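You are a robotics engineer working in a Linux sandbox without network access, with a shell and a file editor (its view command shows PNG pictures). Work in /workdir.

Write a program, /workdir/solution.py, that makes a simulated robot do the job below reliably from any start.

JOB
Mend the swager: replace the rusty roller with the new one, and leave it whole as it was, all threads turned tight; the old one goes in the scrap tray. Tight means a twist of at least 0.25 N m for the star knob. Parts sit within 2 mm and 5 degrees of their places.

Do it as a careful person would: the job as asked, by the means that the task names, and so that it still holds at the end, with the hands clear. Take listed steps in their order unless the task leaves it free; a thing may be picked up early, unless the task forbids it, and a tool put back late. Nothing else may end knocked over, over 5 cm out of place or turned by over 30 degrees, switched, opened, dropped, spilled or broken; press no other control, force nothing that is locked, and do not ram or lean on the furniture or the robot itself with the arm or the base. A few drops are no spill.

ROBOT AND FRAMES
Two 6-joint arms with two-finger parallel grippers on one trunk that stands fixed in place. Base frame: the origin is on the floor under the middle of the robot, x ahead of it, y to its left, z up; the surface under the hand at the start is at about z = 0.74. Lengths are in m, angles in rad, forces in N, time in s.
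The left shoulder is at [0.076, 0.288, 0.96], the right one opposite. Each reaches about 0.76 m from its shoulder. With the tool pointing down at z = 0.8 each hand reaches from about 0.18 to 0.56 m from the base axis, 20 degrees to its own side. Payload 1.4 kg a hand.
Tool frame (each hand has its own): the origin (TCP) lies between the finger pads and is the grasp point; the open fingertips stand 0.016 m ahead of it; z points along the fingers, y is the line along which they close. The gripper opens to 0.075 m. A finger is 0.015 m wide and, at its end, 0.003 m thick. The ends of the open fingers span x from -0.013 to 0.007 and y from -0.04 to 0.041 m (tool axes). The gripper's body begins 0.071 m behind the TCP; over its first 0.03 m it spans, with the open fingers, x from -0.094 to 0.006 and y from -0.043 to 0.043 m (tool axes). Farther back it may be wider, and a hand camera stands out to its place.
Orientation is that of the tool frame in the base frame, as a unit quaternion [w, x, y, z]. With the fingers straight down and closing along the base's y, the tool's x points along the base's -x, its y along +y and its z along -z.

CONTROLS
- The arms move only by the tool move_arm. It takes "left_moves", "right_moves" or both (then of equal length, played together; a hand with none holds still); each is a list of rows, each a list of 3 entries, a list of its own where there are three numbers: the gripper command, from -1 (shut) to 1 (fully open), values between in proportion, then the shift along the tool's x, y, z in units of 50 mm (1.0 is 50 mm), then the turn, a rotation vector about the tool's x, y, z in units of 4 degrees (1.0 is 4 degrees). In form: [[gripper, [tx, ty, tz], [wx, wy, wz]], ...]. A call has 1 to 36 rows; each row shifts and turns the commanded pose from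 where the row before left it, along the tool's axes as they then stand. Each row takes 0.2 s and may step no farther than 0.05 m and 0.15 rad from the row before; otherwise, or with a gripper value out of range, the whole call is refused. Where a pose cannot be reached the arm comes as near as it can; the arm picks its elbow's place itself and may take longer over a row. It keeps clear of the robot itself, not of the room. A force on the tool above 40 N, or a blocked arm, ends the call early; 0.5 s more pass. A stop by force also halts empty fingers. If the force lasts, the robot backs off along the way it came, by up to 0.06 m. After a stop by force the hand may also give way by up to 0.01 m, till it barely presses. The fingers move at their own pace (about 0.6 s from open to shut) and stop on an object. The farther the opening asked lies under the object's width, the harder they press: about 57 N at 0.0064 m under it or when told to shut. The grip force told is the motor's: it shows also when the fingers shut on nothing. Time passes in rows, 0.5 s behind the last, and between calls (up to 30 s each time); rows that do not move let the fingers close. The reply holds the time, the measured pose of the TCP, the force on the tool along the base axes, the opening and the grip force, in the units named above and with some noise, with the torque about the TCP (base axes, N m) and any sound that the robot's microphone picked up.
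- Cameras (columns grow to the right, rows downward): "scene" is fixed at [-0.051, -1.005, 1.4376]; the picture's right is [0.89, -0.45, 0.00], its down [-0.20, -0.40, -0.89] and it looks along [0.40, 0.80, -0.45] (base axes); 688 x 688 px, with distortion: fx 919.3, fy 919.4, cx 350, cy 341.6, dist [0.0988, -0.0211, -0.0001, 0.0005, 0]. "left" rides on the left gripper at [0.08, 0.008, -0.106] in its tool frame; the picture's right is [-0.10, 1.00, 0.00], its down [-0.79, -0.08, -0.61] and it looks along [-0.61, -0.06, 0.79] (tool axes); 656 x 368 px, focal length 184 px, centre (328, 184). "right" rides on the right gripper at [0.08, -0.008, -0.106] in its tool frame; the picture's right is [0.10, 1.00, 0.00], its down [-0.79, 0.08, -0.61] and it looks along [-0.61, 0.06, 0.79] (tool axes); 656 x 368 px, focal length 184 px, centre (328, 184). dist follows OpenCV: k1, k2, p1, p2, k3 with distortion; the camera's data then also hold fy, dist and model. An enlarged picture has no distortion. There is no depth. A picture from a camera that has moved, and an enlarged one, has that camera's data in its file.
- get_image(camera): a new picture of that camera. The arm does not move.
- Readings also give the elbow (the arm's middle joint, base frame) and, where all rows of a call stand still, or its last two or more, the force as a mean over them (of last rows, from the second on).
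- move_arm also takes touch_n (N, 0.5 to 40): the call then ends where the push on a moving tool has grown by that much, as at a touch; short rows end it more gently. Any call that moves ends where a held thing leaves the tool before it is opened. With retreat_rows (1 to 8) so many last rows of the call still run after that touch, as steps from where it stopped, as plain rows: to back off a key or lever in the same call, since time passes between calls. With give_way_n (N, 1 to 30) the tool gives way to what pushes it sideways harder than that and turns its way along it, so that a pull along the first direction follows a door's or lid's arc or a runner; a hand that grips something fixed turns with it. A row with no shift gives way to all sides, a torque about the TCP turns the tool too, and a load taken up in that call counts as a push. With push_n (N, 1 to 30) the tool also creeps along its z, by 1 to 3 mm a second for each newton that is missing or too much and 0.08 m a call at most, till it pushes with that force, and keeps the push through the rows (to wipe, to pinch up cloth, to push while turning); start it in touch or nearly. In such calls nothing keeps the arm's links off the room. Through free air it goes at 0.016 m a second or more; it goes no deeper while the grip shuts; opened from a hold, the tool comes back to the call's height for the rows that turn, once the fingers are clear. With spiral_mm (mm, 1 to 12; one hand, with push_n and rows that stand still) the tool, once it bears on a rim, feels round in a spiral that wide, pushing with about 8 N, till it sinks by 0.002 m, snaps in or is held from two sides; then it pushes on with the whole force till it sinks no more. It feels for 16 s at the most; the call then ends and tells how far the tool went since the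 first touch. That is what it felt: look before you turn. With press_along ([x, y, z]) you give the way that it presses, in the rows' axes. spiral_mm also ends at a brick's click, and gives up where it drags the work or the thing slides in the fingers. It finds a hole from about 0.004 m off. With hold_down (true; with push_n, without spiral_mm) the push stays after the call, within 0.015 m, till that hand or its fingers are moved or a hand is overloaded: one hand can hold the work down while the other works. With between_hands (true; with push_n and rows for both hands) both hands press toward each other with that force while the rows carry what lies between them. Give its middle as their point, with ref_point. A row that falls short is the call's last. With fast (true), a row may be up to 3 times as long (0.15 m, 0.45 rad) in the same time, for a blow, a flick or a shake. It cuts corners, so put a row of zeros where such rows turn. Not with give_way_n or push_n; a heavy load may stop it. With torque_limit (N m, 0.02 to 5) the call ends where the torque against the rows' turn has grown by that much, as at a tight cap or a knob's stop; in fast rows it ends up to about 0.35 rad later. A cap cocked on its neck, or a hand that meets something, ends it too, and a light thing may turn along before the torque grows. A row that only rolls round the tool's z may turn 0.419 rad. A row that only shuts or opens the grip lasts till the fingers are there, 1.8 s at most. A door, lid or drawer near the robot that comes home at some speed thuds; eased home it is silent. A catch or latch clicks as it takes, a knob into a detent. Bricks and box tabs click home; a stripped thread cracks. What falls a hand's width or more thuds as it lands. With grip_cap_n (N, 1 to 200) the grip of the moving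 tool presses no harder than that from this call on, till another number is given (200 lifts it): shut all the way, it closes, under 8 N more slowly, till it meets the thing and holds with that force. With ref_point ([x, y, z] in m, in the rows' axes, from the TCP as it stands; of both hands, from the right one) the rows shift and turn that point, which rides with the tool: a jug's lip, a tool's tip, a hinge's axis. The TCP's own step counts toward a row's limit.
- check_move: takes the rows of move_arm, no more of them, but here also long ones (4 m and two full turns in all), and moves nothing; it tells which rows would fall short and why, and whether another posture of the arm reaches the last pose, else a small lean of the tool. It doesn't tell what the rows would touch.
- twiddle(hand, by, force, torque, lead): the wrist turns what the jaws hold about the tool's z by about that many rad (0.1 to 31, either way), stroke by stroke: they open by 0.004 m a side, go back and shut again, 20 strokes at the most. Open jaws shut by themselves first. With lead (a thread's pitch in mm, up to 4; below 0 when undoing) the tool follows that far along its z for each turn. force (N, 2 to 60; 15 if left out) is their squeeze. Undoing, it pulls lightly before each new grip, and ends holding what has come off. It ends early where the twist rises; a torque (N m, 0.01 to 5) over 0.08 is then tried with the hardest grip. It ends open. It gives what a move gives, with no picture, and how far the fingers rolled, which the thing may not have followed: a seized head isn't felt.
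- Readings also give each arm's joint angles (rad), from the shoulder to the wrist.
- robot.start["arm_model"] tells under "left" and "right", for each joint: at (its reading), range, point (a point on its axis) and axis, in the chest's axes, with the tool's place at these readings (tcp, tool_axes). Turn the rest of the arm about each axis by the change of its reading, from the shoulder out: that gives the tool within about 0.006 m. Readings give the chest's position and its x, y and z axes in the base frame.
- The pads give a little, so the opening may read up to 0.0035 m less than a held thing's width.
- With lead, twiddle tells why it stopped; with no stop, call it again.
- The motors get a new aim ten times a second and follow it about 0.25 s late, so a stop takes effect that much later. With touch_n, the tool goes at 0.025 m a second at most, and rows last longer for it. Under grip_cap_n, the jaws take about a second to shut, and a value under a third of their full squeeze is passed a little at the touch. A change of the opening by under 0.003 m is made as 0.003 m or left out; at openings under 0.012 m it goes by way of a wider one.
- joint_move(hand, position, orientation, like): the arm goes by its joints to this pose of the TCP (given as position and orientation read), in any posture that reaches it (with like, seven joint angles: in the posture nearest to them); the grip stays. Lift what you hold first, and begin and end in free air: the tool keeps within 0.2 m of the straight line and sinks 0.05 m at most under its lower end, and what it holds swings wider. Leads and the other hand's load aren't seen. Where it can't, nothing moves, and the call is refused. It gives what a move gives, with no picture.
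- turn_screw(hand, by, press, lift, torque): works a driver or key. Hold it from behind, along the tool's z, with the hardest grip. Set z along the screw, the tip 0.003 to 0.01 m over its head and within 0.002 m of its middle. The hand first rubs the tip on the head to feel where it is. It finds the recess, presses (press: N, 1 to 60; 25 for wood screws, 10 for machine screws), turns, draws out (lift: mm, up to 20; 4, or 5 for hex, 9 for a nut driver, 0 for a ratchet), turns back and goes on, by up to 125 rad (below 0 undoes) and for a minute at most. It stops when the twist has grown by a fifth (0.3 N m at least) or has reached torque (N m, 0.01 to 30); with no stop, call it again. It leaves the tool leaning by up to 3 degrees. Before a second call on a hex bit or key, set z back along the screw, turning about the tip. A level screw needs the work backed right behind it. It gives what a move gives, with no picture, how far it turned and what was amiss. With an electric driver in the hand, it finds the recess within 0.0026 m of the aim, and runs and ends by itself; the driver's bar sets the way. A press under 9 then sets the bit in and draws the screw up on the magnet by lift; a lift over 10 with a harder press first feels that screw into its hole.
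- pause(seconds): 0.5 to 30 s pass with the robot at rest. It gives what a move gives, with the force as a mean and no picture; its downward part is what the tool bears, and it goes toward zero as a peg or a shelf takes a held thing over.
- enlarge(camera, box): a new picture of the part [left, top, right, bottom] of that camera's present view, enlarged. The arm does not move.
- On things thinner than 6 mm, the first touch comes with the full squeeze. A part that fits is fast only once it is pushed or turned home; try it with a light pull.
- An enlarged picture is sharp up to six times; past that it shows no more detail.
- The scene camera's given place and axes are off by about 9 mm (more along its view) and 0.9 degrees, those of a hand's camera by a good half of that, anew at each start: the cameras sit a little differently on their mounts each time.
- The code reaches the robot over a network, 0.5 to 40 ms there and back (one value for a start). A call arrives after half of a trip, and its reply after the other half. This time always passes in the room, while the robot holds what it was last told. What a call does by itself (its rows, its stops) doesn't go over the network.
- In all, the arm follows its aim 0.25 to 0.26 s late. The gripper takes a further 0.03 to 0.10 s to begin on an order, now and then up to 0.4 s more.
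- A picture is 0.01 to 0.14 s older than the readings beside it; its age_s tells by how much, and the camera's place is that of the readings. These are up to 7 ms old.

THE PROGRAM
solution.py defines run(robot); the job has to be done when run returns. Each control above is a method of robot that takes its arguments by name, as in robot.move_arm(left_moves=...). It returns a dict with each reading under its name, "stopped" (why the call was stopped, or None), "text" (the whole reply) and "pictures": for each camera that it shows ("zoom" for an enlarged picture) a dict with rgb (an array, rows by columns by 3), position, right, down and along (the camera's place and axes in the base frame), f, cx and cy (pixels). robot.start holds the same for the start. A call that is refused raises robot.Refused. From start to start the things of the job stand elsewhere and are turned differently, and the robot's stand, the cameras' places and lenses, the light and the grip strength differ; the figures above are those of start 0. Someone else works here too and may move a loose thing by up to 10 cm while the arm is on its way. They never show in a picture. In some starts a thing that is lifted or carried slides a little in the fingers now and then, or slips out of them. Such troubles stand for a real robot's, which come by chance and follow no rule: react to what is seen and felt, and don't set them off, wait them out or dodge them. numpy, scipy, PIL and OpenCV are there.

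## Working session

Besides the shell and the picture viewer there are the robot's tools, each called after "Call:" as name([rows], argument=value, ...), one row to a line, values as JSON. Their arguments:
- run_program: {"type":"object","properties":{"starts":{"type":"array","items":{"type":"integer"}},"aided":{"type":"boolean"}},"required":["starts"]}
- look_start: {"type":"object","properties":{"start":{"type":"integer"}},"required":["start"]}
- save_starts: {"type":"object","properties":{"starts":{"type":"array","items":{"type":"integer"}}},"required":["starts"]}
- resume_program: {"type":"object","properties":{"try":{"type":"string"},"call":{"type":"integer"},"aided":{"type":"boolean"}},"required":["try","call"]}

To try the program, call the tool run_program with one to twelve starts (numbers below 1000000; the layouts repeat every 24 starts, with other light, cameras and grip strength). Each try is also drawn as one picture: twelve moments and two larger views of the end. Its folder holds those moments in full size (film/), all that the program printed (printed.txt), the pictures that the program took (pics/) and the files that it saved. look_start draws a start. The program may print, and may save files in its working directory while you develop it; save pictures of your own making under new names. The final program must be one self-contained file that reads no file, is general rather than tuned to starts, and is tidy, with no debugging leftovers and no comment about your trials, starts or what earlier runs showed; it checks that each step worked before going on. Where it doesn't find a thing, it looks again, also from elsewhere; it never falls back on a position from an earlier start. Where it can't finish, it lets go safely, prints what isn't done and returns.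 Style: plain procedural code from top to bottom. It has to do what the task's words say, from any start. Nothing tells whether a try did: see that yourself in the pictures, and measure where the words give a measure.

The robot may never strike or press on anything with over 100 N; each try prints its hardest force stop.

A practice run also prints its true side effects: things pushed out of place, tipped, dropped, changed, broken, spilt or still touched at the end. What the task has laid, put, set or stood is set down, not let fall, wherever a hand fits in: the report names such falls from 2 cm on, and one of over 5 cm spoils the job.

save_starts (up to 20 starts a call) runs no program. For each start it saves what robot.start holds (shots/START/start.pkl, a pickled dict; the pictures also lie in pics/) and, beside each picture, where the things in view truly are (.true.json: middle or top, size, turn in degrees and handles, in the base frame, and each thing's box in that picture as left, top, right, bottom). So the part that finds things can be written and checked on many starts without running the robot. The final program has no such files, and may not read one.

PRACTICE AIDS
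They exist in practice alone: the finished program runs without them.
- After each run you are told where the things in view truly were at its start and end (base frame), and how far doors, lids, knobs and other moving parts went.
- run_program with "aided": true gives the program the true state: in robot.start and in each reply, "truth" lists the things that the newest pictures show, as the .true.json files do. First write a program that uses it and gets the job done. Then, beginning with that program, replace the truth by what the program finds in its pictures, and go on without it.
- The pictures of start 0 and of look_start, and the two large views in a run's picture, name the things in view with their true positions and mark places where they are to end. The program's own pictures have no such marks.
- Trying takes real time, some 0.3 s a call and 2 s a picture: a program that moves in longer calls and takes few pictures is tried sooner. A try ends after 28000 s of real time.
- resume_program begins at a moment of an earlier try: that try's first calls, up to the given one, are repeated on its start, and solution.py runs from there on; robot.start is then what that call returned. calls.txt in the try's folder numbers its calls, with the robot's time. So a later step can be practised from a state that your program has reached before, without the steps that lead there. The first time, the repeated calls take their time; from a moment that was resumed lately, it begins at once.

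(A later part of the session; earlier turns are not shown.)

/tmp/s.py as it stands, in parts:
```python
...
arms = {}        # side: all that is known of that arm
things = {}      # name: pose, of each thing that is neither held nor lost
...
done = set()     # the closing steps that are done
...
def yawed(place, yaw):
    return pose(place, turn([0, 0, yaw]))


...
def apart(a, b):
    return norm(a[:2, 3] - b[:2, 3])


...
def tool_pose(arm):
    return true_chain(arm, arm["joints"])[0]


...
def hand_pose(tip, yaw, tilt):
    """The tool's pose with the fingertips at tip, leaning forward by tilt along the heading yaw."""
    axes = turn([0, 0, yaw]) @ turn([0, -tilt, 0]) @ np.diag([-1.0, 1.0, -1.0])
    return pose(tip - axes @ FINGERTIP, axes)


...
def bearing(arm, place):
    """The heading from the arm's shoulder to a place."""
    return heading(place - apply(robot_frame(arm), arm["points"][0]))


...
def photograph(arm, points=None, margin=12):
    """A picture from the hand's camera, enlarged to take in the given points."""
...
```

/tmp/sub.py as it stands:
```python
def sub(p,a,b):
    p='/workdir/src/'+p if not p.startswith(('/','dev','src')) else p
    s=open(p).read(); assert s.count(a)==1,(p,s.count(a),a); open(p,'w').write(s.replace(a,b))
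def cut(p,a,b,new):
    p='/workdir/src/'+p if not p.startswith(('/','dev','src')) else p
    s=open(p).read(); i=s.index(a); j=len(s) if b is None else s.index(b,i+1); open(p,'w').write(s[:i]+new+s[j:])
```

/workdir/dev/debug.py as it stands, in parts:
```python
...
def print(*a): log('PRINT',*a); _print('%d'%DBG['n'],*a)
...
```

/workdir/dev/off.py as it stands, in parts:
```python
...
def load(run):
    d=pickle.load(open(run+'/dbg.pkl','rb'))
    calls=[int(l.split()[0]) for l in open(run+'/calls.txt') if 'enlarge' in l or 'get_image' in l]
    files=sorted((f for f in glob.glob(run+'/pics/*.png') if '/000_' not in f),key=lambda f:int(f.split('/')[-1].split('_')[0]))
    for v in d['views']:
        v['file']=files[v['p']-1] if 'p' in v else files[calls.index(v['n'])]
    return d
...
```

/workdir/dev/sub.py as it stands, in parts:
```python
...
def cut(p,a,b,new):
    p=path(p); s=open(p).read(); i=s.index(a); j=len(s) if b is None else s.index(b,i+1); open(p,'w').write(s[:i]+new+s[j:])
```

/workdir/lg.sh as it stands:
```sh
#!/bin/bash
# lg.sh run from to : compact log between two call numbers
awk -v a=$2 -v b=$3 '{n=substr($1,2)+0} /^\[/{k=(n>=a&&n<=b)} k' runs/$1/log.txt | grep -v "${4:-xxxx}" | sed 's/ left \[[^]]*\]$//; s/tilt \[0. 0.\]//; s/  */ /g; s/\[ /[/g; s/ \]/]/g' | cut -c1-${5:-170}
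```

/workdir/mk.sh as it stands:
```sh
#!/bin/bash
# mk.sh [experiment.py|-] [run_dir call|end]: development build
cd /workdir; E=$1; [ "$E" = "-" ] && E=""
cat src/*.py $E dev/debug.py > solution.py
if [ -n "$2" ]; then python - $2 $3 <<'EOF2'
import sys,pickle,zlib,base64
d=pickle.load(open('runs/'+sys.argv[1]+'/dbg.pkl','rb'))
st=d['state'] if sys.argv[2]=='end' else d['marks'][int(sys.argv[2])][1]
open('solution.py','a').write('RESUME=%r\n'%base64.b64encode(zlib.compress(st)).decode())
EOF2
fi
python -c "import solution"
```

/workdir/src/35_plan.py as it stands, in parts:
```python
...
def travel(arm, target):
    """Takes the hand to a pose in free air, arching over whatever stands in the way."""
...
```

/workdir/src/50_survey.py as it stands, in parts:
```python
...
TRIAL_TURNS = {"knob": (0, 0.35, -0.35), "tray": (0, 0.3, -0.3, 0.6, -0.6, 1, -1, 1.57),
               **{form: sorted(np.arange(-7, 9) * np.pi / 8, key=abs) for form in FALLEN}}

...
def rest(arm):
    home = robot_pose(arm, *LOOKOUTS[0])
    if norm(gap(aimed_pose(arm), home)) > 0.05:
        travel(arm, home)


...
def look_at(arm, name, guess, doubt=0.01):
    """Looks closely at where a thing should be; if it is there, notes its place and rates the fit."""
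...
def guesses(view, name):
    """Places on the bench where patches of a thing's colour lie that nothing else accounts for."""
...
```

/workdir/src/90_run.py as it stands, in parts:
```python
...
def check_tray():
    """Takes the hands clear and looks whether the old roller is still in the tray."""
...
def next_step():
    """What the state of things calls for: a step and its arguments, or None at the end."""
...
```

```bash
cd /workdir && cat src/60_parts.py src/90_run.py
```

```text
# ---------------------------------------------------------------- taking and leaving parts

def look_at_held(arm):
    """Measures how the part lies in the fingers, where it may have slid or swivelled."""
    name = arm["held"]
    view = photograph(arm, corners_of(name, held_pose(arm)), 16)
    expected, spin = view["poses"][name], 0.012 * (PARTS[name]["period"] > 0) + 1e-6
    rating = measure(view, name, np.array([0.0015, 0.0003, 0.0015, 0.012, 0.035, spin]), [expected])
    seen = view["poses"][name]
    if rating < 0.72:
        shifts = [(0, 0), (0, -1), (1, 0), (-1, 0), (0, 1), (2, 0), (-2, 0), (0, -2)]
        starts = [expected @ pose([0.006 * x, 0, 0.006 * z]) for x, z in shifts]
        wider = measure(view, name, np.array([0.005, 0.0003, 0.005, 0.012, 0.17, spin]), starts)
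        if wider > rating + 0.1:
            rating, seen = wider, view["poses"][name]
    if rating > 0.55:
        arm["grasp"] = arm["mount"] @ seen
    return rating


def approach(name, goal):
    """Brings an open hand round a part, after a last look at it; returns the arm."""
    for _ in range(4):
        planned = things[name]
        _, arm, tool = plan(name, planned, goal)
        if arm is None:
            raise Trouble("no hand can take the " + name)
        give_room(arm)
        arm["opening"] = opening_for(name)
        above = corners_of(name, planned)[:, 2].max() + 0.022 - hand_angles(tool)[0][2]
        travel(arm, raised(tool, above))
        if on_post(planned):
            sight(arm)
        elif review(arm):
            continue
        if (name == "knob" or name not in mounted) and not look_at(arm, name, planned):
            raise Astray(name, "is not where it was")
        if apart(things[name], planned) < 0.015:
            _, yaw, tilt = hand_angles(tool)
            period = PARTS[name]["period"]
            yaw += wrapped(heading(things[name][:, 0]) - yaw, period) if period else 0
            facing = yawed(things[name][:3, 3], yaw)
            tool = facing @ inverse(grasp_at(name, tilt))
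            if name not in FALLEN:
                things[name] = facing
            arm["aim"] = arm["joints"]
            settle(arm, raised(tool, above - 0.012), 0.0028)
            go(arm, raised(tool, 0.002), 0.01)
            if settle(arm, tool, 0.0012):
                return arm
            rise(arm, above)
    raise Trouble("the hand does not get round the " + name)


def grip(arm, name):
    """Shuts the fingers and checks that they hold the part."""
    set_fingers(arm, 0)
    if not -0.004 < arm["width"] - PARTS[name]["width"] < 0.002:
        set_fingers(arm, max(opening_for(name), arm["width"] + 0.01))
        raise Astray(name, "is not between the fingers")


def pick(name, goal):
    """Takes a part off its post or off the bench; returns the arm that holds it."""
    arm = approach(name, goal)
    grip(arm, name)
    if name == "knob" and name in mounted:
        unscrew_knob(arm)
    place = things.pop(name)
    mounted.discard(name)
    arm["held"], arm["grasp"] = name, inverse(tool_pose(arm)) @ place
    arm["grasp"][1, 3] = 0
    go(arm, raised(aimed_pose(arm), clear_height(name, place) + 0.006), 0.008)
    for _ in range(4):
        look_at_held(arm)
        if not on_post(place) or held_pose(arm)[2, 3] > PARTS[name]["top"] + 0.003:
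            return arm
        go(arm, raised(aimed_pose(arm), 0.012), 0.005)
    raise Trouble("the %s sticks on its post" % name)


def let_go(arm, name, place):
    """Eases off, opens the fingers and lifts the hand clear of the part at this place."""
    arm["held"], things[name] = None, place
    rise(arm, -0.001)
    set_fingers(arm, opening_for(name))
    top = max(corners_of(name, place)[:, 2].max(), PARTS[name]["top"] - 0.03 if on_post(place) else 0)
    go(arm, raised(aimed_pose(arm), top + 0.026 - hand_angles(aimed_pose(arm))[0][2]), 0.012)


def set_down(arm, place):
    """Lowers the held part from above until it stands at a place, and leaves it there."""
    name = arm["held"]
    if name not in FALLEN:
        look_at_held(arm)
    arm["aim"] = arm["joints"]
    go(arm, raised(place, 0.008) @ inverse(arm["grasp"]), 0.01)
    for _ in range(8):
        if sink(arm, 0.005) < 0.002:
            break
    stands = held_pose(arm)
    if abs(stands[2, 3] - place[2, 3]) > 0.018:
        raise Trouble("the %s does not come to rest where it should" % name)
    let_go(arm, name, yawed([*stands[:2, 3], place[2, 3]], heading(stands[:, 0])))


def goal_of(name):
    return at_height({**lost, **things}["tray"], 0.004) if name == "rusty roller" else seats.get(name)


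def park(arm):
    """Stands the held part on a free place of the bench. A fallen one is looked for anew after it."""
    name = arm["held"]
    for _ in range(3):
        tool = parking_pose(arm, goal_of(name))
        travel(arm, raised(tool, 0.05))
        if not review(arm):
            break
    set_down(arm, tool @ arm["grasp"])
    if name in FALLEN:
        lost[part_of(name)] = things.pop(name)
    elif not look_at(arm, name, things[name], 0.006):
        raise Astray(name, "does not stand where it was put")


def aim_at(arm, goal):
    """The goal of the held part, turned to the heading that suits the arm best."""
    name = arm["held"]
    tool = best_pose(arm, name, arm["grasp"], goal, maps_for(name))[1]
    if tool is None:
        raise Trouble("the %s cannot be brought to its place" % name)
    return tool @ arm["grasp"]


def scrap(arm):
    """Stands the held roller in the middle of the tray."""
    for _ in range(4):
        place = aim_at(arm, at_height(things["tray"], 0.004))
        travel(arm, raised(place, 0.07) @ inverse(arm["grasp"]))
        if not look_at(arm, "tray", things["tray"], 0.015):
            lost["tray"] = things.pop("tray")
            search("tray")
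        elif apart(things["tray"], place) < 0.025:
            set_down(arm, pose(things["tray"][:3, 3] + [0, 0, 0.004], place[:3, :3]))
            look_at(arm, "rusty roller", things["rusty roller"], 0.006)
            return
    raise Trouble("the hand does not get over the tray")


# ---------------------------------------------------------------- putting parts on their posts

def line_up(arm, seat, height, tolerance):
    """Holds the part at a height over its seat, measured against the swager."""
    target = at_height(seat, height)
    look_at_held(arm)
    for _ in range(4):
        sight(arm)
        if norm(gap(held_pose(arm), target) * [1, 1, 0.25, 0.04, 0.04, 0.04]) < tolerance:
            break
        settle(arm, target @ inverse(arm["grasp"]), 0.6 * tolerance)


def stir(arm, seat, width):
    """Circles a part that has caught on its post in toward the middle; returns how far it sinks.

    The touch stays light, since the soft arm cannot drag the part against more friction.
    """
    before = tool_pose(arm)
    centred = at_height(seat, held_pose(arm)[2, 3] - 0.001) @ inverse(arm["grasp"])
    middle = moved(aimed_pose(arm), gap(before, centred))
    coil = [turn([0, 0, k * np.pi / 4]) @ [radius, 0, 0] for k, radius in enumerate(np.linspace(width, 0.002, 32))]
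    follow(arm, [pose(shift) @ middle for shift in coil] + [middle])
    return before[2, 3] - tool_pose(arm)[2, 3]


def slide_down(arm, seat, edge):
    """Lowers the held part past an edge of its post; tells whether it is seen to reach the seat."""
    caught, stirs = False, 0
    for _ in range(36):
        height = held_pose(arm)[2, 3]
        stride = 0.003 if height > edge - 0.003 else np.clip(height - seat[2, 3] + 0.002, 0.003, 0.014)
        sunk = stir(arm, seat, 0.005 + 0.0012 * stirs) if caught else sink(arm, stride)
        stirs += caught
        caught = sunk < 0.001 and height < edge + 0.003
        if caught or height - sunk < seat[2, 3] + 0.001:
            sight(arm)
            if held_pose(arm)[2, 3] < seat[2, 3] + 0.003:
                return apart(held_pose(arm), seat) < 0.004
        if caught and stirs > 2 or tool_pose(arm)[2, 3] - aimed_pose(arm)[2, 3] > 0.028:
            break
    return False


def mount(arm, seat):
    """Slides the held part down its post; the knob goes as far as the start of its thread."""
    name = arm["held"]
    seat, top, edge = aim_at(arm, seat), PARTS[name]["top"], PARTS[name]["edge"]
    if name == "knob":
        seat = at_height(seat, THREAD_START)
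    travel(arm, at_height(seat, top + 0.014) @ inverse(arm["grasp"]))
    allowance = np.zeros(3)
    for _ in range(5):
        if edge < top:
            line_up(arm, seat, top + 0.009, 0.003)
        line_up(arm, pose(allowance) @ seat, edge + 0.006, 0.001)
        if slide_down(arm, seat, edge):
            break
        allowance[:2] = np.clip(allowance[:2] + 0.6 * gap(held_pose(arm), seat)[:2], -0.0015, 0.0015)
        rise(arm, top + 0.018 - held_pose(arm)[2, 3])
    else:
        raise Trouble("the %s does not go onto its post" % name)
    mounted.add(name)
    let_go(arm, name, seat)


# ---------------------------------------------------------------- the knob's thread

def swing(arm, end, lift, stride=0.14, **options):
    """Turns the gripped knob to the heading end, pulling or pushing it lightly by lift."""
    start, before = raised(aimed_pose(arm), lift), hand_angles(tool_pose(arm))[1]
    angle = wrapped(end - hand_angles(start)[1])
    path = [yawed([0, 0, PITCH * a / (2 * np.pi)], a) @ start
            for a in np.linspace(0, angle, int(abs(angle) / stride) + 2)]
    stopped = follow(arm, path + path[-1:], **options)
    after = hand_angles(tool_pose(arm))[1]
    height = things["knob"][2, 3] + PITCH * wrapped(after - before) / (2 * np.pi)
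    things["knob"] = yawed([0, 0, max(height, seats["knob"][2, 3])], after)
    if abs(arm["width"] - PARTS["knob"]["width"]) > 0.003:
        raise Astray("knob", "has twisted out of the fingers")
    return stopped


def regrip_knob(arm, angle, tilt):
    """Opens the fingers, swings them round the knob by an angle and shuts them again."""
    rise(arm, 0)
    set_fingers(arm, opening_for("knob") + 0.006)
    arm["aim"] = arm["joints"]
    tip, yaw = apply(things["knob"], PARTS["knob"]["grip"]), heading(things["knob"][:, 0])
    follow(arm, [hand_pose(tip, yaw + part_way, tilt) for part_way in np.linspace(0, angle, 17)[1:]])
    grip(arm, "knob")


def unscrew_knob(arm):
    """Turns the gripped knob stroke by stroke under a light pull until it comes off."""
    done.clear()
    end, tilt = bearing(arm, np.zeros(3)) + STROKE / 2, hand_angles(tool_pose(arm))[2]
    for _ in range(36):
        level = tool_pose(arm)[2, 3]
        swing(arm, end, 0.013)
        if tool_pose(arm)[2, 3] > level + 0.003:
            go(arm, raised(aimed_pose(arm), 0.008))
            if tool_pose(arm)[2, 3] > level + 0.007:
                things["knob"] = raised(things["knob"], tool_pose(arm)[2, 3] - level)
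                return
        regrip_knob(arm, -STROKE, tilt)
    raise Trouble("the knob does not come off")


def pull_tight(arm, drag):
    """Turns the knob on in small steps; tells whether its twist rose far enough beyond the drag."""
    for step in range(14):
        swing(arm, hand_angles(aimed_pose(arm))[1] - 0.03, 0)
        if arm["torque"][2] > drag + TIGHTENING_TORQUE:
            return True
        if step >= 4 and arm["torque"][2] < drag + 0.12:
            break
    return False


def screw_on_knob(arm):
    """Turns the gripped knob down its thread until it is tight, and sees that it sits on the bar."""
    end, tilt = bearing(arm, np.zeros(3)) - STROKE / 2, hand_angles(tool_pose(arm))[2]
    bottom, drags = seats["knob"][2, 3], [0.0]
    for stroke in range(40):
        stride = 0.07 if things["knob"][2, 3] < bottom + 0.0013 else 0.14
        if not swing(arm, end, -0.003 * (stroke > 0), stride, torque_limit=0.22):
            drags.append(arm["torque"][2])
            regrip_knob(arm, STROKE, tilt)
        elif pull_tight(arm, np.clip(np.median(drags), 0, 0.25)):
            break
    else:
        raise Trouble("the knob does not come tight")
    let_go(arm, "knob", things["knob"])
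    sight(arm)
    if not look_at(arm, "knob", things["knob"], 0.003):
        raise Astray("knob", "is not seen on its stud")
    if things["knob"][2, 3] > bottom + 0.0035:
        pick("knob", None)
        raise Trouble("the knob jammed on its thread")
    done.add("tight")


# ---------------------------------------------------------------- the job

def take_off(name):
    park(pick(name, None))


def deliver(name):
    """Brings a part to its goal; where one grasp will not do, by way of the bench."""
    if plan(name, things[name], goal_of(name))[0] > 1.5:
        take_off(name)
    arm = pick(name, goal_of(name))
    if name == "rusty roller":
        scrap(arm)
    else:
        mount(arm, seats[name])


def tighten():
    arm = approach("knob", None)
    grip(arm, "knob")
    screw_on_knob(arm)


def check_tray():
    """Takes the hands clear and looks whether the old roller is still in the tray."""
    done.add("checked")
    for arm in arms.values():
        rest(arm)
    arm = min(arms.values(), key=lambda arm: apart(tool_pose(arm), things["tray"]))
    view = photograph(arm)
    for name in ("tray", "rusty roller"):
        if not any(look_at(arm, name, guess, 0.025) for guess in [things[name]] + guesses(view, name)):
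            print("The %s is not to be made out in the last look." % name)


def next_step():
    """What the state of things calls for: a step and its arguments, or None at the end."""
    if not seats:
        return (get_bearings,)
    for arm in arms.values():
        if arm["held"]:
            return park, arm
    for name in lost:
        return search, name
    for name in PARTS:
        if name in things and name not in mounted and (name in FALLEN or things[name][2, 3] > 0.028):
            return take_off, name
    for name in reversed(STACK):
        if name in mounted and "rusty roller" in mounted:
            return take_off, name
    if not scrapped():
        return deliver, "rusty roller"
    for name in ["new roller"] + STACK:
        if name not in mounted:
            return deliver, name
    if "tight" not in done:
        return (tighten,)
    return None if "checked" in done else (check_tray,)


def back_off(arm):
    """Brings a hand up into free air after a step has failed."""
    if arm["held"]:
        rise(arm, clear_height(arm["held"], held_pose(arm)) + 0.015)
    elif hand_angles(tool_pose(arm))[0][2] < 0.17:
        if arm["opening"] == 0 and arm["width"] > 0.015:
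            rise(arm, 0)
            set_fingers(arm, arm["width"] + 0.016)
        rise(arm, 0.05)
        set_fingers(arm, FULL_OPENING)


def put_down_here(arm):
    """The last resort for a part in the hand: straight down until it rests."""
    name = arm["held"]
    go(arm, raised(tool_pose(arm), -0.01))
    for _ in range(30):
        if sink(arm, 0.008) < 0.002:
            break
    let_go(arm, name, held_pose(arm))


def attempt(robot, step, *arguments):
    """Runs a step; tells whether it worked."""
    try:
        step(*arguments)
        return True
    except Astray as astray:
        name = astray.args[0]
        print("The %s %s." % astray.args)
        mounted.discard(name)
        lost[part_of(name)] = things.pop(name)
    except (Trouble, robot.Refused, ValueError, IndexError, cv2.error) as trouble:
        print("A step failed: %s." % trouble)
    return False


def run(robot):
    for record in (arms, things, lost, seats, mounted, done):
        record.clear()
    arms.update({side: new_arm(robot, side) for side in ("left", "right")})
    failures = 0
    for _ in range(70):
        step = next_step()
        if step is None or failures >= 12:
            break
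        if not attempt(robot, *step):
            failures += 1
            for arm in arms.values():
                attempt(robot, back_off, arm)
    for arm in arms.values():
        if arm["held"]:
            attempt(robot, park, arm)
        if arm["held"]:
            attempt(robot, put_down_here, arm)
        attempt(robot, rest, arm)
    undone = ["the %s is not on the swager" % name for name in ["new roller"] + STACK if name not in mounted]
    undone += ["the rusty roller is not in the tray"] * (not seats or not scrapped())
    undone += ["the knob is not tightened"] * ("tight" not in done)
    print("Not done: %s." % "; ".join(undone) if undone else "The swager is mended.")
```

```bash
cd /workdir/dev && cat sub.py && python - <<'EOF'
from sub import *
cut('90_run','def check_tray():','def next_step():','''def check_tray():
    """Looks whether the old roller is still in the tray: from afar and, if need be, from nearby."""
    done.add("checked")
    for arm in arms.values():
        rest(arm)
    arm = min(arms.values(), key=lambda arm: apart(tool_pose(arm), things["tray"]))
    for distance in (None, 0.07):
        if distance:
            facing = yawed(things["tray"][:3, 3], bearing(arm, things["tray"][:3, 3]))
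            travel(arm, facing @ hand_pose(np.array([-distance, 0, 0.15]), 0, 0.3))
        view = photograph(arm)
        if all([any(look_at(arm, name, guess, 0.025) for guess in [things[name]] + guesses(view, name))
                for name in ("tray", "rusty roller")]):
            return
    print("The rusty roller is not to be made out in the tray.")


''')
EOF
cd /workdir; sed -n 22,48p src/90_run.py; ./lg.sh 029_start52 540 600 | tail -20; python - <<'EOF'
import pickle
d=pickle.load(open('/workdir/runs/029_start52/dbg.pkl','rb'))
print({k:v[0] for k,v in list(d['marks'].items())[-6:]})
EOF
```

```text
def path(p):
    p = '/workdir/' + p if p.startswith('dev/') else '/workdir/src/' + p
    return p if p.endswith('.py') else p + '.py'
def sub(p,a,b):
    p=path(p); s=open(p).read(); assert s.count(a)==1,(p,s.count(a),a); open(p,'w').write(s.replace(a,b))
def cut(p,a,b,new):
    p=path(p); s=open(p).read(); i=s.index(a); j=len(s) if b is None else s.index(b,i+1); open(p,'w').write(s[:i]+new+s[j:])


def check_tray():
    """Looks whether the old roller is still in the tray: from afar and, if need be, from nearby."""
    done.add("checked")
    for arm in arms.values():
        rest(arm)
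    arm = min(arms.values(), key=lambda arm: apart(tool_pose(arm), things["tray"]))
    for distance in (None, 0.07):
        if distance:
            facing = yawed(things["tray"][:3, 3], bearing(arm, things["tray"][:3, 3]))
            travel(arm, facing @ hand_pose(np.array([-distance, 0, 0.15]), 0, 0.3))
        view = photograph(arm)
        if all([any(look_at(arm, name, guess, 0.025) for guess in [things[name]] + guesses(view, name))
                for name in ("tray", "rusty roller")]):
            return
    print("The rusty roller is not to be made out in the tray.")


def next_step():
    """What the state of things calls for: a step and its arguments, or None at the end."""
    if not seats:
        return (get_bearings,)
    for arm in arms.values():
        if arm["held"]:
            return park, arm
    for name in lost:
[543 838s] swing z 107.8 tip [1.5 -4. 122.6] yaw -57.6 tilt 35.4 w 41.0 F [-1.6 0.1 0.4] T [0.15 -0.16 0.2]
[544 840s] swing z 107.8 tip [1.4 -4. 122.6] yaw -58.4 tilt 35.4 w 41.0 F [-0.5 -0.3 -0.4] T [0.12 0.02 0.23]
[545 841s] swing z 107.8 tip [1.8 -4.1 122.4] yaw -60.1 tilt 35.5 w 41.0 F [-1.2 -1.8 0.5] T [0.27 -0.12 0.3]
[546 842s] swing z 107.8 tip [1.7 -4.2 122.3] yaw -61.5 tilt 35.5 w 41.0 F [-1.4 -1.7 -0.2] T [0.17 -0.06 0.4]
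[547 844s] swing z 107.8 tip [1.5 -4.3 122.3] yaw -62.6 tilt 35.4 w 41.0 F [-1.7 -0.9 0.1] T [0.16 -0.03 0.44]
[548 845s] swing z 107.8 tip [1.5 -4.3 122.2] yaw -64.1 tilt 35.2 w 41.0 F [-1.8 -1.5 -0.1] T [0.18 -0.1 0.47]
[549 846s] swing z 107.8 tip [1.2 -4.3 122.5] yaw -65.7 tilt 35.3 w 41.0 F [-2.6 -1.9 -1.6] T [0.27 -0.21 0.6]
[549 846s] pull_tight True drag 0.01 T [0.27 -0.21 0.6]
[549 846s] release tip [1.2 -4.3 122.5] yaw -65.7 tilt 35.3 w 41.0 F [-2.6 -1.9 -1.6] T [0.27 -0.21 0.6]
[552 850s] let go, lag [-0.5 1.6 -5.6]
[553 850s] sight left 0.91/389 innov [0.7 -0.5 0.2 0.1 -0.1 -0.2] rest [0. -0.4 0.]
[554 850s] look_at 0.70 0.74 knob [0.4 -1.8 121.5] yaw -67 true [0, 0, 122, -97, 0] err [0.4 -1.8 -0.5]
[554 850s] == check_tray 
[555 855s] went left sag [-0.6 -0.5 0.7]
[557 855s] look_at 0.79 0.80 tray [128.6 -275.8 5.5] yaw 91 true [146, -267, 12, -89, 0] err [-17.4 -8.8 -6.5]
[558 855s] look_at 0.00 0.00 rusty roller [141.8 -281.5 11.8] yaw 0 true [149, -269, 16, -150, 0] err [-7.2 -12.5 -4.2]
[559 855s] look_at 0.00 0.00 rusty roller [124.5 -276.2 12.] yaw 7 true [149, -269, 16, -150, 0] err [-24.5 -7.2 -4.]
[559 855s] PRINT The rusty roller is not to be made out in the last look.
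[559 855s] PRINT The swager is mended.
[559 855s] real time 813 cpu 21
{387: 'deliver bar', 397: 'line up bar', 413: 'deliver knob', 423: 'line up knob', 444: 'tighten ', 554: 'check_tray '}
```

```bash
cd /workdir && ./mk.sh - 029_start52 554 && echo ok
```

```text
ok
```

Call:
resume_program(try="029_start52", call=554, aided=true)

```text
start 52: the program ran to its end; ended at 855 s after 4 calls; force stops 0; side effects: none; picture: runs/030_start52/film.png
truly, at the start (base frame, m): new roller middle [0.355, 0.197, 0.752], turned 14.0 degrees; black roller middle [0.43, -0.128, 0.792], turned -90.0 degrees; beading disc middle [0.43, -0.05, 0.801], turned -90.0 degrees; ring spacer middle [0.43, -0.05, 0.83], turned -90.0 degrees; bronze collar middle [0.43, 0.028, 0.82], turned -90.0 degrees; bronze collar middle [0.43, -0.128, 0.82], turned -90.0 degrees; bridge bar middle [0.43, -0.05, 0.843], turned -90.0 degrees; star knob middle [0.43, -0.05, 0.862], turned -90.0 degrees; rusty roller middle [0.43, 0.028, 0.792], turned -90.0 degrees; scrap tray top [0.576, -0.317, 0.744], turned -89.0 degrees
truly, at the end (base frame, m): new roller middle [0.43, 0.028, 0.792], turned -1.0 degrees; black roller middle [0.43, -0.128, 0.792], turned -90.0 degrees; beading disc middle [0.43, -0.05, 0.801], turned -76.0 degrees; ring spacer middle [0.43, -0.05, 0.83], turned -106.0 degrees; bronze collar middle [0.43, 0.028, 0.82], turned -89.0 degrees; bronze collar middle [0.43, -0.128, 0.82], turned -90.0 degrees; bridge bar middle [0.43, -0.05, 0.843], turned -90.0 degrees; star knob middle [0.43, -0.05, 0.862], turned -97.0 degrees; rusty roller middle [0.579, -0.319, 0.756], turned -150.0 degrees; scrap tray top [0.576, -0.317, 0.744], turned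 -89.0 degrees; scrap tray middle [0.576, -0.317, 0.752], turned -89.0 degrees
558 The swager is mended.
```

```bash
cd /workdir && cat > dev/x_close.py <<'EOF'


_recognise0 = recognise
_count = [0]
def recognise(view, name, doubt):
    rating, seen = _recognise0(view, name, doubt)
    if name == "rusty roller" and tool_pose(arms["right"])[2, 3] > 0.22:
        return 0.0, seen
    return rating, seen
EOF
./mk.sh dev/x_close.py 029_start52 554 && echo ok
```

```text
ok
```

Call:
resume_program(try="029_start52", call=554, aided=true)

```text
start 52: the program ran to its end; ended at 862 s after 10 calls; force stops 0; side effects: none; picture: runs/031_start52/film.png
truly, at the start (base frame, m): new roller middle [0.355, 0.197, 0.752], turned 14.0 degrees; black roller middle [0.43, -0.128, 0.792], turned -90.0 degrees; beading disc middle [0.43, -0.05, 0.801], turned -90.0 degrees; ring spacer middle [0.43, -0.05, 0.83], turned -90.0 degrees; bronze collar middle [0.43, 0.028, 0.82], turned -90.0 degrees; bronze collar middle [0.43, -0.128, 0.82], turned -90.0 degrees; bridge bar middle [0.43, -0.05, 0.843], turned -90.0 degrees; star knob middle [0.43, -0.05, 0.862], turned -90.0 degrees; rusty roller middle [0.43, 0.028, 0.792], turned -90.0 degrees; scrap tray top [0.576, -0.317, 0.744], turned -89.0 degrees
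truly, at the end (base frame, m): new roller middle [0.43, 0.028, 0.792], turned -1.0 degrees; black roller middle [0.43, -0.128, 0.792], turned -90.0 degrees; beading disc middle [0.43, -0.05, 0.801], turned -76.0 degrees; ring spacer middle [0.43, -0.05, 0.83], turned -106.0 degrees; bronze collar middle [0.43, 0.028, 0.82], turned -89.0 degrees; bronze collar middle [0.43, -0.128, 0.82], turned -90.0 degrees; bridge bar middle [0.43, -0.05, 0.843], turned -90.0 degrees; star knob middle [0.43, -0.05, 0.862], turned -97.0 degrees; rusty roller middle [0.579, -0.319, 0.756], turned -150.0 degrees; scrap tray top [0.576, -0.317, 0.744], turned -89.0 degrees; scrap tray middle [0.576, -0.317, 0.752], turned -89.0 degrees
564 The swager is mended.
```

```bash
cd /workdir && ./lg.sh 031_start52 0 900 | tail -14; cat src/*.py > solution.py; python -c "import solution"; awk 'length>115' solution.py | wc -l; grep -n -i -E "truth|debug|pickle|open\(|start [0-9]|trial|TODO" solution.py; python -m pyflakes solution.py 2>&1 | head; wc solution.py; cp solution.py dev/final_a.py
```

```text
[554 0s] == check_tray 
[555 855s] went left sag [-0.9 -0.8 0.7]
[557 855s] look_at 0.84 0.85 tray [133.6 -276.2 0.4] yaw 91 true [146, -267, 12, -89, 0] err [-12.4 -9.2 -11.6]
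[558 855s] look_at 0.00 1.00 rusty roller [141.8 -281.5 11.8] yaw 0 true [149, -269, 16, -150, 0] err [-7.2 -12.5 -4.2]
[559 855s] look_at 0.00 0.98 rusty roller [137.4 -274.5 12.] yaw 6 true [149, -269, 16, -150, 0] err [-11.6 -5.5 -4.]
[560 858s] went right sag [-1. -1.8 5.7]
[562 858s] look_at 0.94 0.95 tray [141.5 -277.4 6.] yaw 91 true [146, -267, 12, -89, 0] err [-4.5 -10.4 -6.]
[563 858s] look_at 0.98 0.99 rusty roller [142.8 -279.5 12.3] yaw 0 true [149, -269, 16, -150, 0] err [-6.2 -10.5 -3.7]
[564 862s] went right sag [3.4 1.8 -2.3]
[564 862s] PRINT The swager is mended.
[564 862s] real time 13 cpu 1
0
958:TRIAL_TURNS = {"knob": (0, 0.35, -0.35), "tray": (0, 0.3, -0.3, 0.6, -0.6, 1, -1, 1.57),
1107:    for yaw in TRIAL_TURNS.get(name, (0,)):
1122:    leeway = spread(1000 * doubt, 1.5 + 200 * doubt, 0.5 + 40 * doubt, 15 * (name in TRIAL_TURNS or name == "bar"))
python3.13: No module named pyflakes
 1664  9310 73281 solution.py
```

```bash
cd /workdir && sed -i 's/TRIAL_TURNS = {"knob"/START_TURNS = {"knob"/; s/TRIAL_TURNS/START_TURNS/g' src/50_survey.py && sed -i 's/START_TURNS/FIT_TURNS/g; s/^               \*\*{form: sorted(np.arange(-7, 9)/             **{form: sorted(np.arange(-7, 9)/' src/50_survey.py && cat src/*.py > solution.py && python -c "import solution" && grep -n -A1 "^FIT_TURNS" solution.py && python - <<'EOF'
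import ast,re
src=open('/workdir/solution.py').read()
t=ast.parse(src)
names=[n.name for n in t.body if isinstance(n,(ast.FunctionDef,ast.ClassDef))]+[x.id for n in t.body if isinstance(n,ast.Assign) for x in n.targets if isinstance(x,ast.Name)]
print([n for n in names if len(re.findall(r'\b'+n+r'\b',src))<2], [n for n in set(names) if names.count(n)>1])
EOF
cp solution.py dev/final_a.py; md5sum solution.py
```

```text
958:FIT_TURNS = {"knob": (0, 0.35, -0.35), "tray": (0, 0.3, -0.3, 0.6, -0.6, 1, -1, 1.57),
959-             **{form: sorted(np.arange(-7, 9) * np.pi / 8, key=abs) for form in FALLEN}}
['run'] []
8db7319da508d6474b2db922d180a787  solution.py
```

Call:
run_program(starts=[100,101,102,103,104,105,106,107,108,109,110,111], aided=false)

```text
start 100: the program ran to its end; ended at 889 s after 603 calls; force stops 0; side effects: none; picture: runs/032_start100/film.png
truly, at the start (base frame, m): new roller middle [0.355, 0.197, 0.752], turned 14.0 degrees; black roller middle [0.43, -0.128, 0.792], turned -90.0 degrees; beading disc middle [0.43, -0.05, 0.801], turned -90.0 degrees; ring spacer middle [0.43, -0.05, 0.83], turned -90.0 degrees; bronze collar middle [0.43, 0.028, 0.82], turned -90.0 degrees; bronze collar middle [0.43, -0.128, 0.82], turned -90.0 degrees; bridge bar middle [0.43, -0.05, 0.843], turned -90.0 degrees; star knob middle [0.43, -0.05, 0.862], turned -90.0 degrees; rusty roller middle [0.43, 0.028, 0.792], turned -90.0 degrees; scrap tray top [0.576, -0.317, 0.744], turned -89.0 degrees; scrap tray middle [0.576, -0.317, 0.752], turned -89.0 degrees
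truly, at the end (base frame, m): new roller middle [0.43, 0.028, 0.792], turned 0.0 degrees; black roller middle [0.43, -0.128, 0.792], turned -90.0 degrees; beading disc middle [0.43, -0.05, 0.801], turned -88.0 degrees; ring spacer middle [0.43, -0.05, 0.83], turned -91.0 degrees; bronze collar middle [0.43, 0.028, 0.82], turned -90.0 degrees; bronze collar middle [0.43, -0.128, 0.82], turned -90.0 degrees; bridge bar middle [0.431, -0.05, 0.843], turned -90.0 degrees; star knob middle [0.43, -0.05, 0.862], turned -98.0 degrees; rusty roller middle [0.579, -0.319, 0.756], turned -146.0 degrees; scrap tray top [0.576, -0.317, 0.744], turned -89.0 degrees; scrap tray middle [0.576, -0.317, 0.752], turned -89.0 degrees
The knob is not between the fingers.
The knob slipped out of the fingers.
The disc slipped out of the fingers.
The swager is mended.

start 101: the program ran to its end; ended at 851 s after 564 calls; force stops 0; side effects: none; picture: runs/032_start101/film.png
truly, at the start (base frame, m): new roller middle [0.552, 0.168, 0.752], turned -11.0 degrees; black roller middle [0.48, -0.078, 0.792], turned -90.0 degrees; beading disc middle [0.48, 0.0, 0.801], turned -90.0 degrees; ring spacer middle [0.48, 0.0, 0.83], turned -90.0 degrees; bronze collar middle [0.48, 0.078, 0.82], turned -90.0 degrees; bronze collar middle [0.48, -0.078, 0.82], turned -90.0 degrees; bridge bar middle [0.48, 0.0, 0.843], turned -90.0 degrees; star knob middle [0.48, 0.0, 0.862], turned -90.0 degrees; rusty roller middle [0.48, 0.078, 0.792], turned -90.0 degrees; scrap tray top [0.368, -0.271, 0.744], turned -102.0 degrees; scrap tray middle [0.368, -0.271, 0.752], turned -102.0 degrees
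truly, at the end (base frame, m): new roller middle [0.48, 0.078, 0.792], turned -24.0 degrees; black roller middle [0.48, -0.078, 0.792], turned -90.0 degrees; beading disc middle [0.48, 0.0, 0.801], turned 150.0 degrees; ring spacer middle [0.48, 0.0, 0.83], turned -91.0 degrees; bronze collar middle [0.48, 0.078, 0.82], turned -60.0 degrees; bronze collar middle [0.48, -0.078, 0.82], turned -90.0 degrees; bridge bar middle [0.48, 0.0, 0.843], turned -90.0 degrees; star knob middle [0.48, 0.0, 0.862], turned 20.0 degrees; rusty roller middle [0.376, -0.276, 0.756], turned -147.0 degrees; scrap tray top [0.369, -0.271, 0.744], turned -102.0 degrees; scrap tray middle [0.369, -0.271, 0.752], turned -102.0 degrees
The swager is mended.

start 102: the program ran to its end; ended at 887 s after 566 calls; force stops 0; side effects: none; picture: runs/032_start102/film.png
truly, at the start (base frame, m): new roller middle [0.318, 0.051, 0.752], turned -21.0 degrees; black roller middle [0.48, -0.078, 0.792], turned -90.0 degrees; beading disc middle [0.48, 0.0, 0.801], turned -90.0 degrees; ring spacer middle [0.48, 0.0, 0.83], turned -90.0 degrees; bronze collar middle [0.48, 0.078, 0.82], turned -90.0 degrees; bronze collar middle [0.48, -0.078, 0.82], turned -90.0 degrees; bridge bar middle [0.48, 0.0, 0.843], turned -90.0 degrees; star knob middle [0.48, 0.0, 0.862], turned -90.0 degrees; rusty roller middle [0.48, 0.078, 0.792], turned -90.0 degrees; scrap tray top [0.475, -0.271, 0.744], turned -112.0 degrees; scrap tray middle [0.475, -0.271, 0.752], turned -112.0 degrees
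truly, at the end (base frame, m): new roller middle [0.48, 0.078, 0.792], turned 12.0 degrees; black roller middle [0.48, -0.078, 0.792], turned -90.0 degrees; beading disc middle [0.48, 0.0, 0.801], turned -105.0 degrees; ring spacer middle [0.48, 0.0, 0.83], turned -85.0 degrees; bronze collar middle [0.48, 0.078, 0.82], turned -90.0 degrees; bronze collar middle [0.48, -0.078, 0.82], turned -90.0 degrees; bridge bar middle [0.48, -0.001, 0.843], turned -90.0 degrees; star knob middle [0.48, 0.0, 0.862], turned -97.0 degrees; rusty roller middle [0.483, -0.269, 0.756], turned -94.0 degrees; scrap tray top [0.475, -0.271, 0.744], turned -112.0 degrees; scrap tray middle [0.475, -0.271, 0.752], turned -112.0 degrees
The spacer slipped out of the fingers.
The new roller slipped out of the fingers.
The swager is mended.

start 103: the program ran to its end; ended at 836 s after 551 calls; force stops 0; side effects: none; picture: runs/032_start103/film.png
truly, at the start (base frame, m): new roller middle [0.307, 0.227, 0.752], turned -42.0 degrees; black roller middle [0.48, 0.022, 0.792], turned -90.0 degrees; beading disc middle [0.48, 0.1, 0.801], turned -90.0 degrees; ring spacer middle [0.48, 0.1, 0.83], turned -90.0 degrees; bronze collar middle [0.48, 0.178, 0.82], turned -90.0 degrees; bronze collar middle [0.48, 0.022, 0.82], turned -90.0 degrees; bridge bar middle [0.48, 0.1, 0.843], turned -90.0 degrees; star knob middle [0.48, 0.1, 0.862], turned -90.0 degrees; rusty roller middle [0.48, 0.178, 0.792], turned -90.0 degrees; scrap tray top [0.417, -0.174, 0.744], turned -98.0 degrees; scrap tray middle [0.417, -0.174, 0.752], turned -98.0 degrees
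truly, at the end (base frame, m): new roller middle [0.48, 0.178, 0.792], turned 14.0 degrees; black roller middle [0.48, 0.022, 0.792], turned -90.0 degrees; beading disc middle [0.48, 0.1, 0.801], turned -90.0 degrees; ring spacer middle [0.48, 0.1, 0.83], turned -91.0 degrees; bronze collar middle [0.48, 0.178, 0.82], turned -83.0 degrees; bronze collar middle [0.48, 0.022, 0.82], turned -90.0 degrees; bridge bar middle [0.48, 0.099, 0.843], turned -90.0 degrees; star knob middle [0.48, 0.1, 0.862], turned -112.0 degrees; rusty roller middle [0.419, -0.177, 0.756], turned -128.0 degrees; scrap tray top [0.417, -0.174, 0.744], turned -98.0 degrees; scrap tray middle [0.417, -0.174, 0.752], turned -98.0 degrees
The swager is mended.

start 104: the program ran to its end; ended at 917 s after 607 calls; force stops 0; side effects: none; picture: runs/032_start104/film.png
truly, at the start (base frame, m): new roller middle [0.541, -0.062, 0.752], turned 46.0 degrees; black roller middle [0.43, -0.178, 0.792], turned -90.0 degrees; beading disc middle [0.43, -0.1, 0.801], turned -90.0 degrees; ring spacer middle [0.43, -0.1, 0.83], turned -90.0 degrees; bronze collar middle [0.43, -0.022, 0.82], turned -90.0 degrees; bronze collar middle [0.43, -0.178, 0.82], turned -90.0 degrees; bridge bar middle [0.43, -0.1, 0.843], turned -90.0 degrees; star knob middle [0.43, -0.1, 0.862], turned -90.0 degrees; rusty roller middle [0.43, -0.022, 0.792], turned -90.0 degrees; scrap tray top [0.419, -0.374, 0.744], turned -124.0 degrees; scrap tray middle [0.419, -0.374, 0.752], turned -124.0 degrees
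truly, at the end (base frame, m): new roller middle [0.43, -0.022, 0.792], turned 141.0 degrees; black roller middle [0.43, -0.178, 0.792], turned -90.0 degrees; beading disc middle [0.43, -0.1, 0.801], turned -90.0 degrees; ring spacer middle [0.43, -0.1, 0.83], turned -120.0 degrees; bronze collar middle [0.43, -0.022, 0.82], turned -90.0 degrees; bronze collar middle [0.43, -0.178, 0.82], turned -90.0 degrees; bridge bar middle [0.43, -0.101, 0.843], turned -90.0 degrees; star knob middle [0.43, -0.1, 0.862], turned -156.0 degrees; rusty roller middle [0.423, -0.376, 0.756], turned -143.0 degrees; scrap tray top [0.419, -0.374, 0.744], turned -124.0 degrees; scrap tray middle [0.419, -0.374, 0.752], turned -124.0 degrees
The rusty roller slipped out of the fingers.
The rusty roller slipped out of the fingers.
The new roller slipped out of the fingers.
The bar slipped out of the fingers.
The swager is mended.

start 105: the program ran to its end; ended at 824 s after 537 calls; force stops 0; side effects: none; picture: runs/032_start105/film.png
truly, at the start (base frame, m): new roller middle [0.518, 0.06, 0.752], turned 59.0 degrees; black roller middle [0.43, -0.078, 0.792], turned -90.0 degrees; beading disc middle [0.43, 0.0, 0.801], turned -90.0 degrees; ring spacer middle [0.43, 0.0, 0.83], turned -90.0 degrees; bronze collar middle [0.43, 0.078, 0.82], turned -90.0 degrees; bronze collar middle [0.43, -0.078, 0.82], turned -90.0 degrees; bridge bar middle [0.43, 0.0, 0.843], turned -90.0 degrees; star knob middle [0.43, 0.0, 0.862], turned -90.0 degrees; rusty roller middle [0.43, 0.078, 0.792], turned -90.0 degrees; scrap tray top [0.459, -0.26, 0.744], turned -106.0 degrees; scrap tray middle [0.459, -0.26, 0.752], turned -106.0 degrees
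truly, at the end (base frame, m): new roller middle [0.43, 0.078, 0.792], turned 39.0 degrees; black roller middle [0.43, -0.078, 0.792], turned -90.0 degrees; beading disc middle [0.43, 0.0, 0.801], turned -90.0 degrees; ring spacer middle [0.43, 0.0, 0.83], turned -90.0 degrees; bronze collar middle [0.43, 0.078, 0.82], turned -90.0 degrees; bronze collar middle [0.43, -0.078, 0.82], turned -90.0 degrees; bridge bar middle [0.43, 0.0, 0.843], turned -90.0 degrees; star knob middle [0.43, 0.0, 0.862], turned -98.0 degrees; rusty roller middle [0.464, -0.261, 0.756], turned -105.0 degrees; scrap tray top [0.459, -0.26, 0.744], turned -106.0 degrees; scrap tray middle [0.459, -0.26, 0.752], turned -106.0 degrees
The swager is mended.

start 106: the program ran to its end; ended at 858 s after 557 calls; force stops 0; side effects: none; picture: runs/032_start106/film.png
truly, at the start (base frame, m): new roller middle [0.33, 0.251, 0.752], turned 144.0 degrees; black roller middle [0.43, -0.078, 0.792], turned -90.0 degrees; beading disc middle [0.43, 0.0, 0.801], turned -90.0 degrees; ring spacer middle [0.43, 0.0, 0.83], turned -90.0 degrees; bronze collar middle [0.43, 0.078, 0.82], turned -90.0 degrees; bronze collar middle [0.43, -0.078, 0.82], turned -90.0 degrees; bridge bar middle [0.43, 0.0, 0.843], turned -90.0 degrees; star knob middle [0.43, 0.0, 0.862], turned -90.0 degrees; rusty roller middle [0.43, 0.078, 0.792], turned -90.0 degrees; scrap tray top [0.384, -0.303, 0.744], turned -108.0 degrees; scrap tray middle [0.384, -0.303, 0.752], turned -108.0 degrees
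truly, at the end (base frame, m): new roller middle [0.43, 0.078, 0.792], turned 144.0 degrees; black roller middle [0.43, -0.078, 0.792], turned -90.0 degrees; beading disc middle [0.43, 0.0, 0.801], turned -75.0 degrees; ring spacer middle [0.43, 0.0, 0.83], turned -90.0 degrees; bronze collar middle [0.43, 0.078, 0.82], turned -91.0 degrees; bronze collar middle [0.43, -0.078, 0.82], turned -90.0 degrees; bridge bar middle [0.43, 0.0, 0.843], turned -90.0 degrees; star knob middle [0.43, 0.0, 0.862], turned -96.0 degrees; rusty roller middle [0.393, -0.3, 0.756], turned -107.0 degrees; scrap tray top [0.384, -0.303, 0.744], turned -108.0 degrees; scrap tray middle [0.384, -0.303, 0.752], turned -108.0 degrees
The swager is mended.

start 107: the program ran to its end; ended at 847 s after 544 calls; force stops 0; side effects: none; picture: runs/032_start107/film.png
truly, at the start (base frame, m): new roller middle [0.552, -0.046, 0.752], turned 59.0 degrees; black roller middle [0.43, -0.078, 0.792], turned -90.0 degrees; beading disc middle [0.43, 0.0, 0.801], turned -90.0 degrees; ring spacer middle [0.43, 0.0, 0.83], turned -90.0 degrees; bronze collar middle [0.43, 0.078, 0.82], turned -90.0 degrees; bronze collar middle [0.43, -0.078, 0.82], turned -90.0 degrees; bridge bar middle [0.43, 0.0, 0.843], turned -90.0 degrees; star knob middle [0.43, 0.0, 0.862], turned -90.0 degrees; rusty roller middle [0.43, 0.078, 0.792], turned -90.0 degrees; scrap tray top [0.468, -0.307, 0.744], turned -108.0 degrees; scrap tray middle [0.468, -0.307, 0.752], turned -108.0 degrees
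truly, at the end (base frame, m): new roller middle [0.43, 0.078, 0.792], turned 4.0 degrees; black roller middle [0.43, -0.078, 0.792], turned -90.0 degrees; beading disc middle [0.43, 0.0, 0.801], turned -90.0 degrees; ring spacer middle [0.43, 0.0, 0.83], turned -90.0 degrees; bronze collar middle [0.43, 0.078, 0.82], turned -90.0 degrees; bronze collar middle [0.43, -0.078, 0.82], turned -90.0 degrees; bridge bar middle [0.43, 0.0, 0.843], turned -90.0 degrees; star knob middle [0.43, 0.0, 0.862], turned 24.0 degrees; rusty roller middle [0.475, -0.31, 0.756], turned -108.0 degrees; scrap tray top [0.468, -0.307, 0.744], turned -108.0 degrees; scrap tray middle [0.468, -0.307, 0.752], turned -108.0 degrees
The swager is mended.

start 108: the program ran to its end; ended at 908 s after 623 calls; force stops 0; side effects: none; picture: runs/032_start108/film.png
truly, at the start (base frame, m): new roller middle [0.595, 0.082, 0.752], turned 153.0 degrees; black roller middle [0.48, 0.022, 0.792], turned -90.0 degrees; beading disc middle [0.48, 0.1, 0.801], turned -90.0 degrees; ring spacer middle [0.48, 0.1, 0.83], turned -90.0 degrees; bronze collar middle [0.48, 0.178, 0.82], turned -90.0 degrees; bronze collar middle [0.48, 0.022, 0.82], turned -90.0 degrees; bridge bar middle [0.48, 0.1, 0.843], turned -90.0 degrees; star knob middle [0.48, 0.1, 0.862], turned -90.0 degrees; rusty roller middle [0.48, 0.178, 0.792], turned -90.0 degrees; scrap tray top [0.404, -0.16, 0.744], turned -81.0 degrees; scrap tray middle [0.404, -0.16, 0.752], turned -81.0 degrees
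truly, at the end (base frame, m): new roller middle [0.48, 0.178, 0.792], turned -49.0 degrees; black roller middle [0.48, 0.022, 0.792], turned -90.0 degrees; beading disc middle [0.48, 0.1, 0.801], turned -91.0 degrees; ring spacer middle [0.48, 0.1, 0.83], turned -90.0 degrees; bronze collar middle [0.48, 0.178, 0.82], turned -90.0 degrees; bronze collar middle [0.48, 0.022, 0.82], turned -90.0 degrees; bridge bar middle [0.48, 0.101, 0.843], turned -90.0 degrees; star knob middle [0.48, 0.1, 0.862], turned -96.0 degrees; rusty roller middle [0.405, -0.163, 0.756], turned -130.0 degrees; scrap tray top [0.404, -0.16, 0.744], turned -81.0 degrees; scrap tray middle [0.404, -0.16, 0.752], turned -81.0 degrees
The knob slipped out of the fingers.
The new roller slipped out of the fingers.
The knob slipped out of the fingers.
The swager is mended.

start 109: the program ran to its end; ended at 908 s after 576 calls; force stops 0; side effects: none; picture: runs/032_start109/film.png
truly, at the start (base frame, m): new roller middle [0.358, 0.288, 0.752], turned 37.0 degrees; black roller middle [0.43, -0.128, 0.792], turned -90.0 degrees; beading disc middle [0.43, -0.05, 0.801], turned -90.0 degrees; ring spacer middle [0.43, -0.05, 0.83], turned -90.0 degrees; bronze collar middle [0.43, 0.028, 0.82], turned -90.0 degrees; bronze collar middle [0.43, -0.128, 0.82], turned -90.0 degrees; bridge bar middle [0.43, -0.05, 0.843], turned -90.0 degrees; star knob middle [0.43, -0.05, 0.862], turned -90.0 degrees; rusty roller middle [0.43, 0.028, 0.792], turned -90.0 degrees; scrap tray top [0.313, -0.241, 0.744], turned -121.0 degrees; scrap tray middle [0.313, -0.241, 0.752], turned -121.0 degrees; leaflet middle [0.673, -0.093, 0.873], turned -80.0 degrees
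truly, at the end (base frame, m): new roller middle [0.43, 0.028, 0.792], turned 5.0 degrees; black roller middle [0.43, -0.128, 0.792], turned -90.0 degrees; beading disc middle [0.43, -0.05, 0.801], turned -90.0 degrees; ring spacer middle [0.43, -0.05, 0.83], turned -90.0 degrees; bronze collar middle [0.43, 0.028, 0.82], turned -105.0 degrees; bronze collar middle [0.43, -0.128, 0.82], turned -90.0 degrees; bridge bar middle [0.431, -0.051, 0.843], turned -90.0 degrees; star knob middle [0.43, -0.05, 0.862], turned -97.0 degrees; rusty roller middle [0.31, -0.245, 0.756], turned -135.0 degrees; scrap tray top [0.313, -0.242, 0.744], turned -121.0 degrees; scrap tray middle [0.313, -0.242, 0.752], turned -121.0 degrees
The swager is mended.

start 110: the program ran to its end; ended at 849 s after 567 calls; force stops 0; side effects: none; picture: runs/032_start110/film.png
truly, at the start (base frame, m): new roller middle [0.327, 0.105, 0.752], turned 123.0 degrees; black roller middle [0.43, -0.178, 0.792], turned -90.0 degrees; beading disc middle [0.43, -0.1, 0.801], turned -90.0 degrees; ring spacer middle [0.43, -0.1, 0.83], turned -90.0 degrees; bronze collar middle [0.43, -0.022, 0.82], turned -90.0 degrees; bronze collar middle [0.43, -0.178, 0.82], turned -90.0 degrees; bridge bar middle [0.43, -0.1, 0.843], turned -90.0 degrees; star knob middle [0.43, -0.1, 0.862], turned -90.0 degrees; rusty roller middle [0.43, -0.022, 0.792], turned -90.0 degrees; scrap tray top [0.503, -0.379, 0.744], turned -78.0 degrees; scrap tray middle [0.503, -0.379, 0.752], turned -78.0 degrees
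truly, at the end (base frame, m): new roller middle [0.43, -0.022, 0.792], turned 125.0 degrees; black roller middle [0.43, -0.178, 0.792], turned -90.0 degrees; beading disc middle [0.43, -0.1, 0.801], turned -105.0 degrees; ring spacer middle [0.43, -0.1, 0.83], turned -91.0 degrees; bronze collar middle [0.43, -0.022, 0.82], turned 30.0 degrees; bronze collar middle [0.43, -0.178, 0.82], turned -90.0 degrees; bridge bar middle [0.43, -0.101, 0.843], turned -90.0 degrees; star knob middle [0.43, -0.1, 0.862], turned -96.0 degrees; rusty roller middle [0.505, -0.38, 0.756], turned -138.0 degrees; scrap tray top [0.503, -0.379, 0.744], turned -78.0 degrees; scrap tray middle [0.503, -0.379, 0.752], turned -78.0 degrees
The swager is mended.

start 111: the program ran to its end; ended at 854 s after 564 calls; force stops 0; side effects: none; picture: runs/032_start111/film.png
truly, at the start (base frame, m): new roller middle [0.508, 0.257, 0.752], turned -100.0 degrees; black roller middle [0.48, -0.028, 0.792], turned -90.0 degrees; beading disc middle [0.48, 0.05, 0.801], turned -90.0 degrees; ring spacer middle [0.48, 0.05, 0.83], turned -90.0 degrees; bronze collar middle [0.48, 0.128, 0.82], turned -90.0 degrees; bronze collar middle [0.48, -0.028, 0.82], turned -90.0 degrees; bridge bar middle [0.48, 0.05, 0.843], turned -90.0 degrees; star knob middle [0.48, 0.05, 0.862], turned -90.0 degrees; rusty roller middle [0.48, 0.128, 0.792], turned -90.0 degrees; scrap tray top [0.352, -0.142, 0.744], turned -60.0 degrees; scrap tray middle [0.352, -0.142, 0.752], turned -60.0 degrees; leaflet middle [0.748, -0.077, 0.873], turned -77.0 degrees
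truly, at the end (base frame, m): new roller middle [0.48, 0.128, 0.792], turned -115.0 degrees; black roller middle [0.48, -0.028, 0.792], turned -90.0 degrees; beading disc middle [0.48, 0.05, 0.801], turned -90.0 degrees; ring spacer middle [0.48, 0.05, 0.83], turned -90.0 degrees; bronze collar middle [0.48, 0.128, 0.82], turned -90.0 degrees; bronze collar middle [0.48, -0.028, 0.82], turned -90.0 degrees; bridge bar middle [0.48, 0.05, 0.843], turned -90.0 degrees; star knob middle [0.48, 0.05, 0.862], turned 143.0 degrees; rusty roller middle [0.356, -0.141, 0.756], turned -135.0 degrees; scrap tray top [0.352, -0.142, 0.744], turned -60.0 degrees; scrap tray middle [0.352, -0.142, 0.752], turned -60.0 degrees
The new roller slipped out of the fingers.
The bar slipped out of the fingers.
The swager is mended.
```

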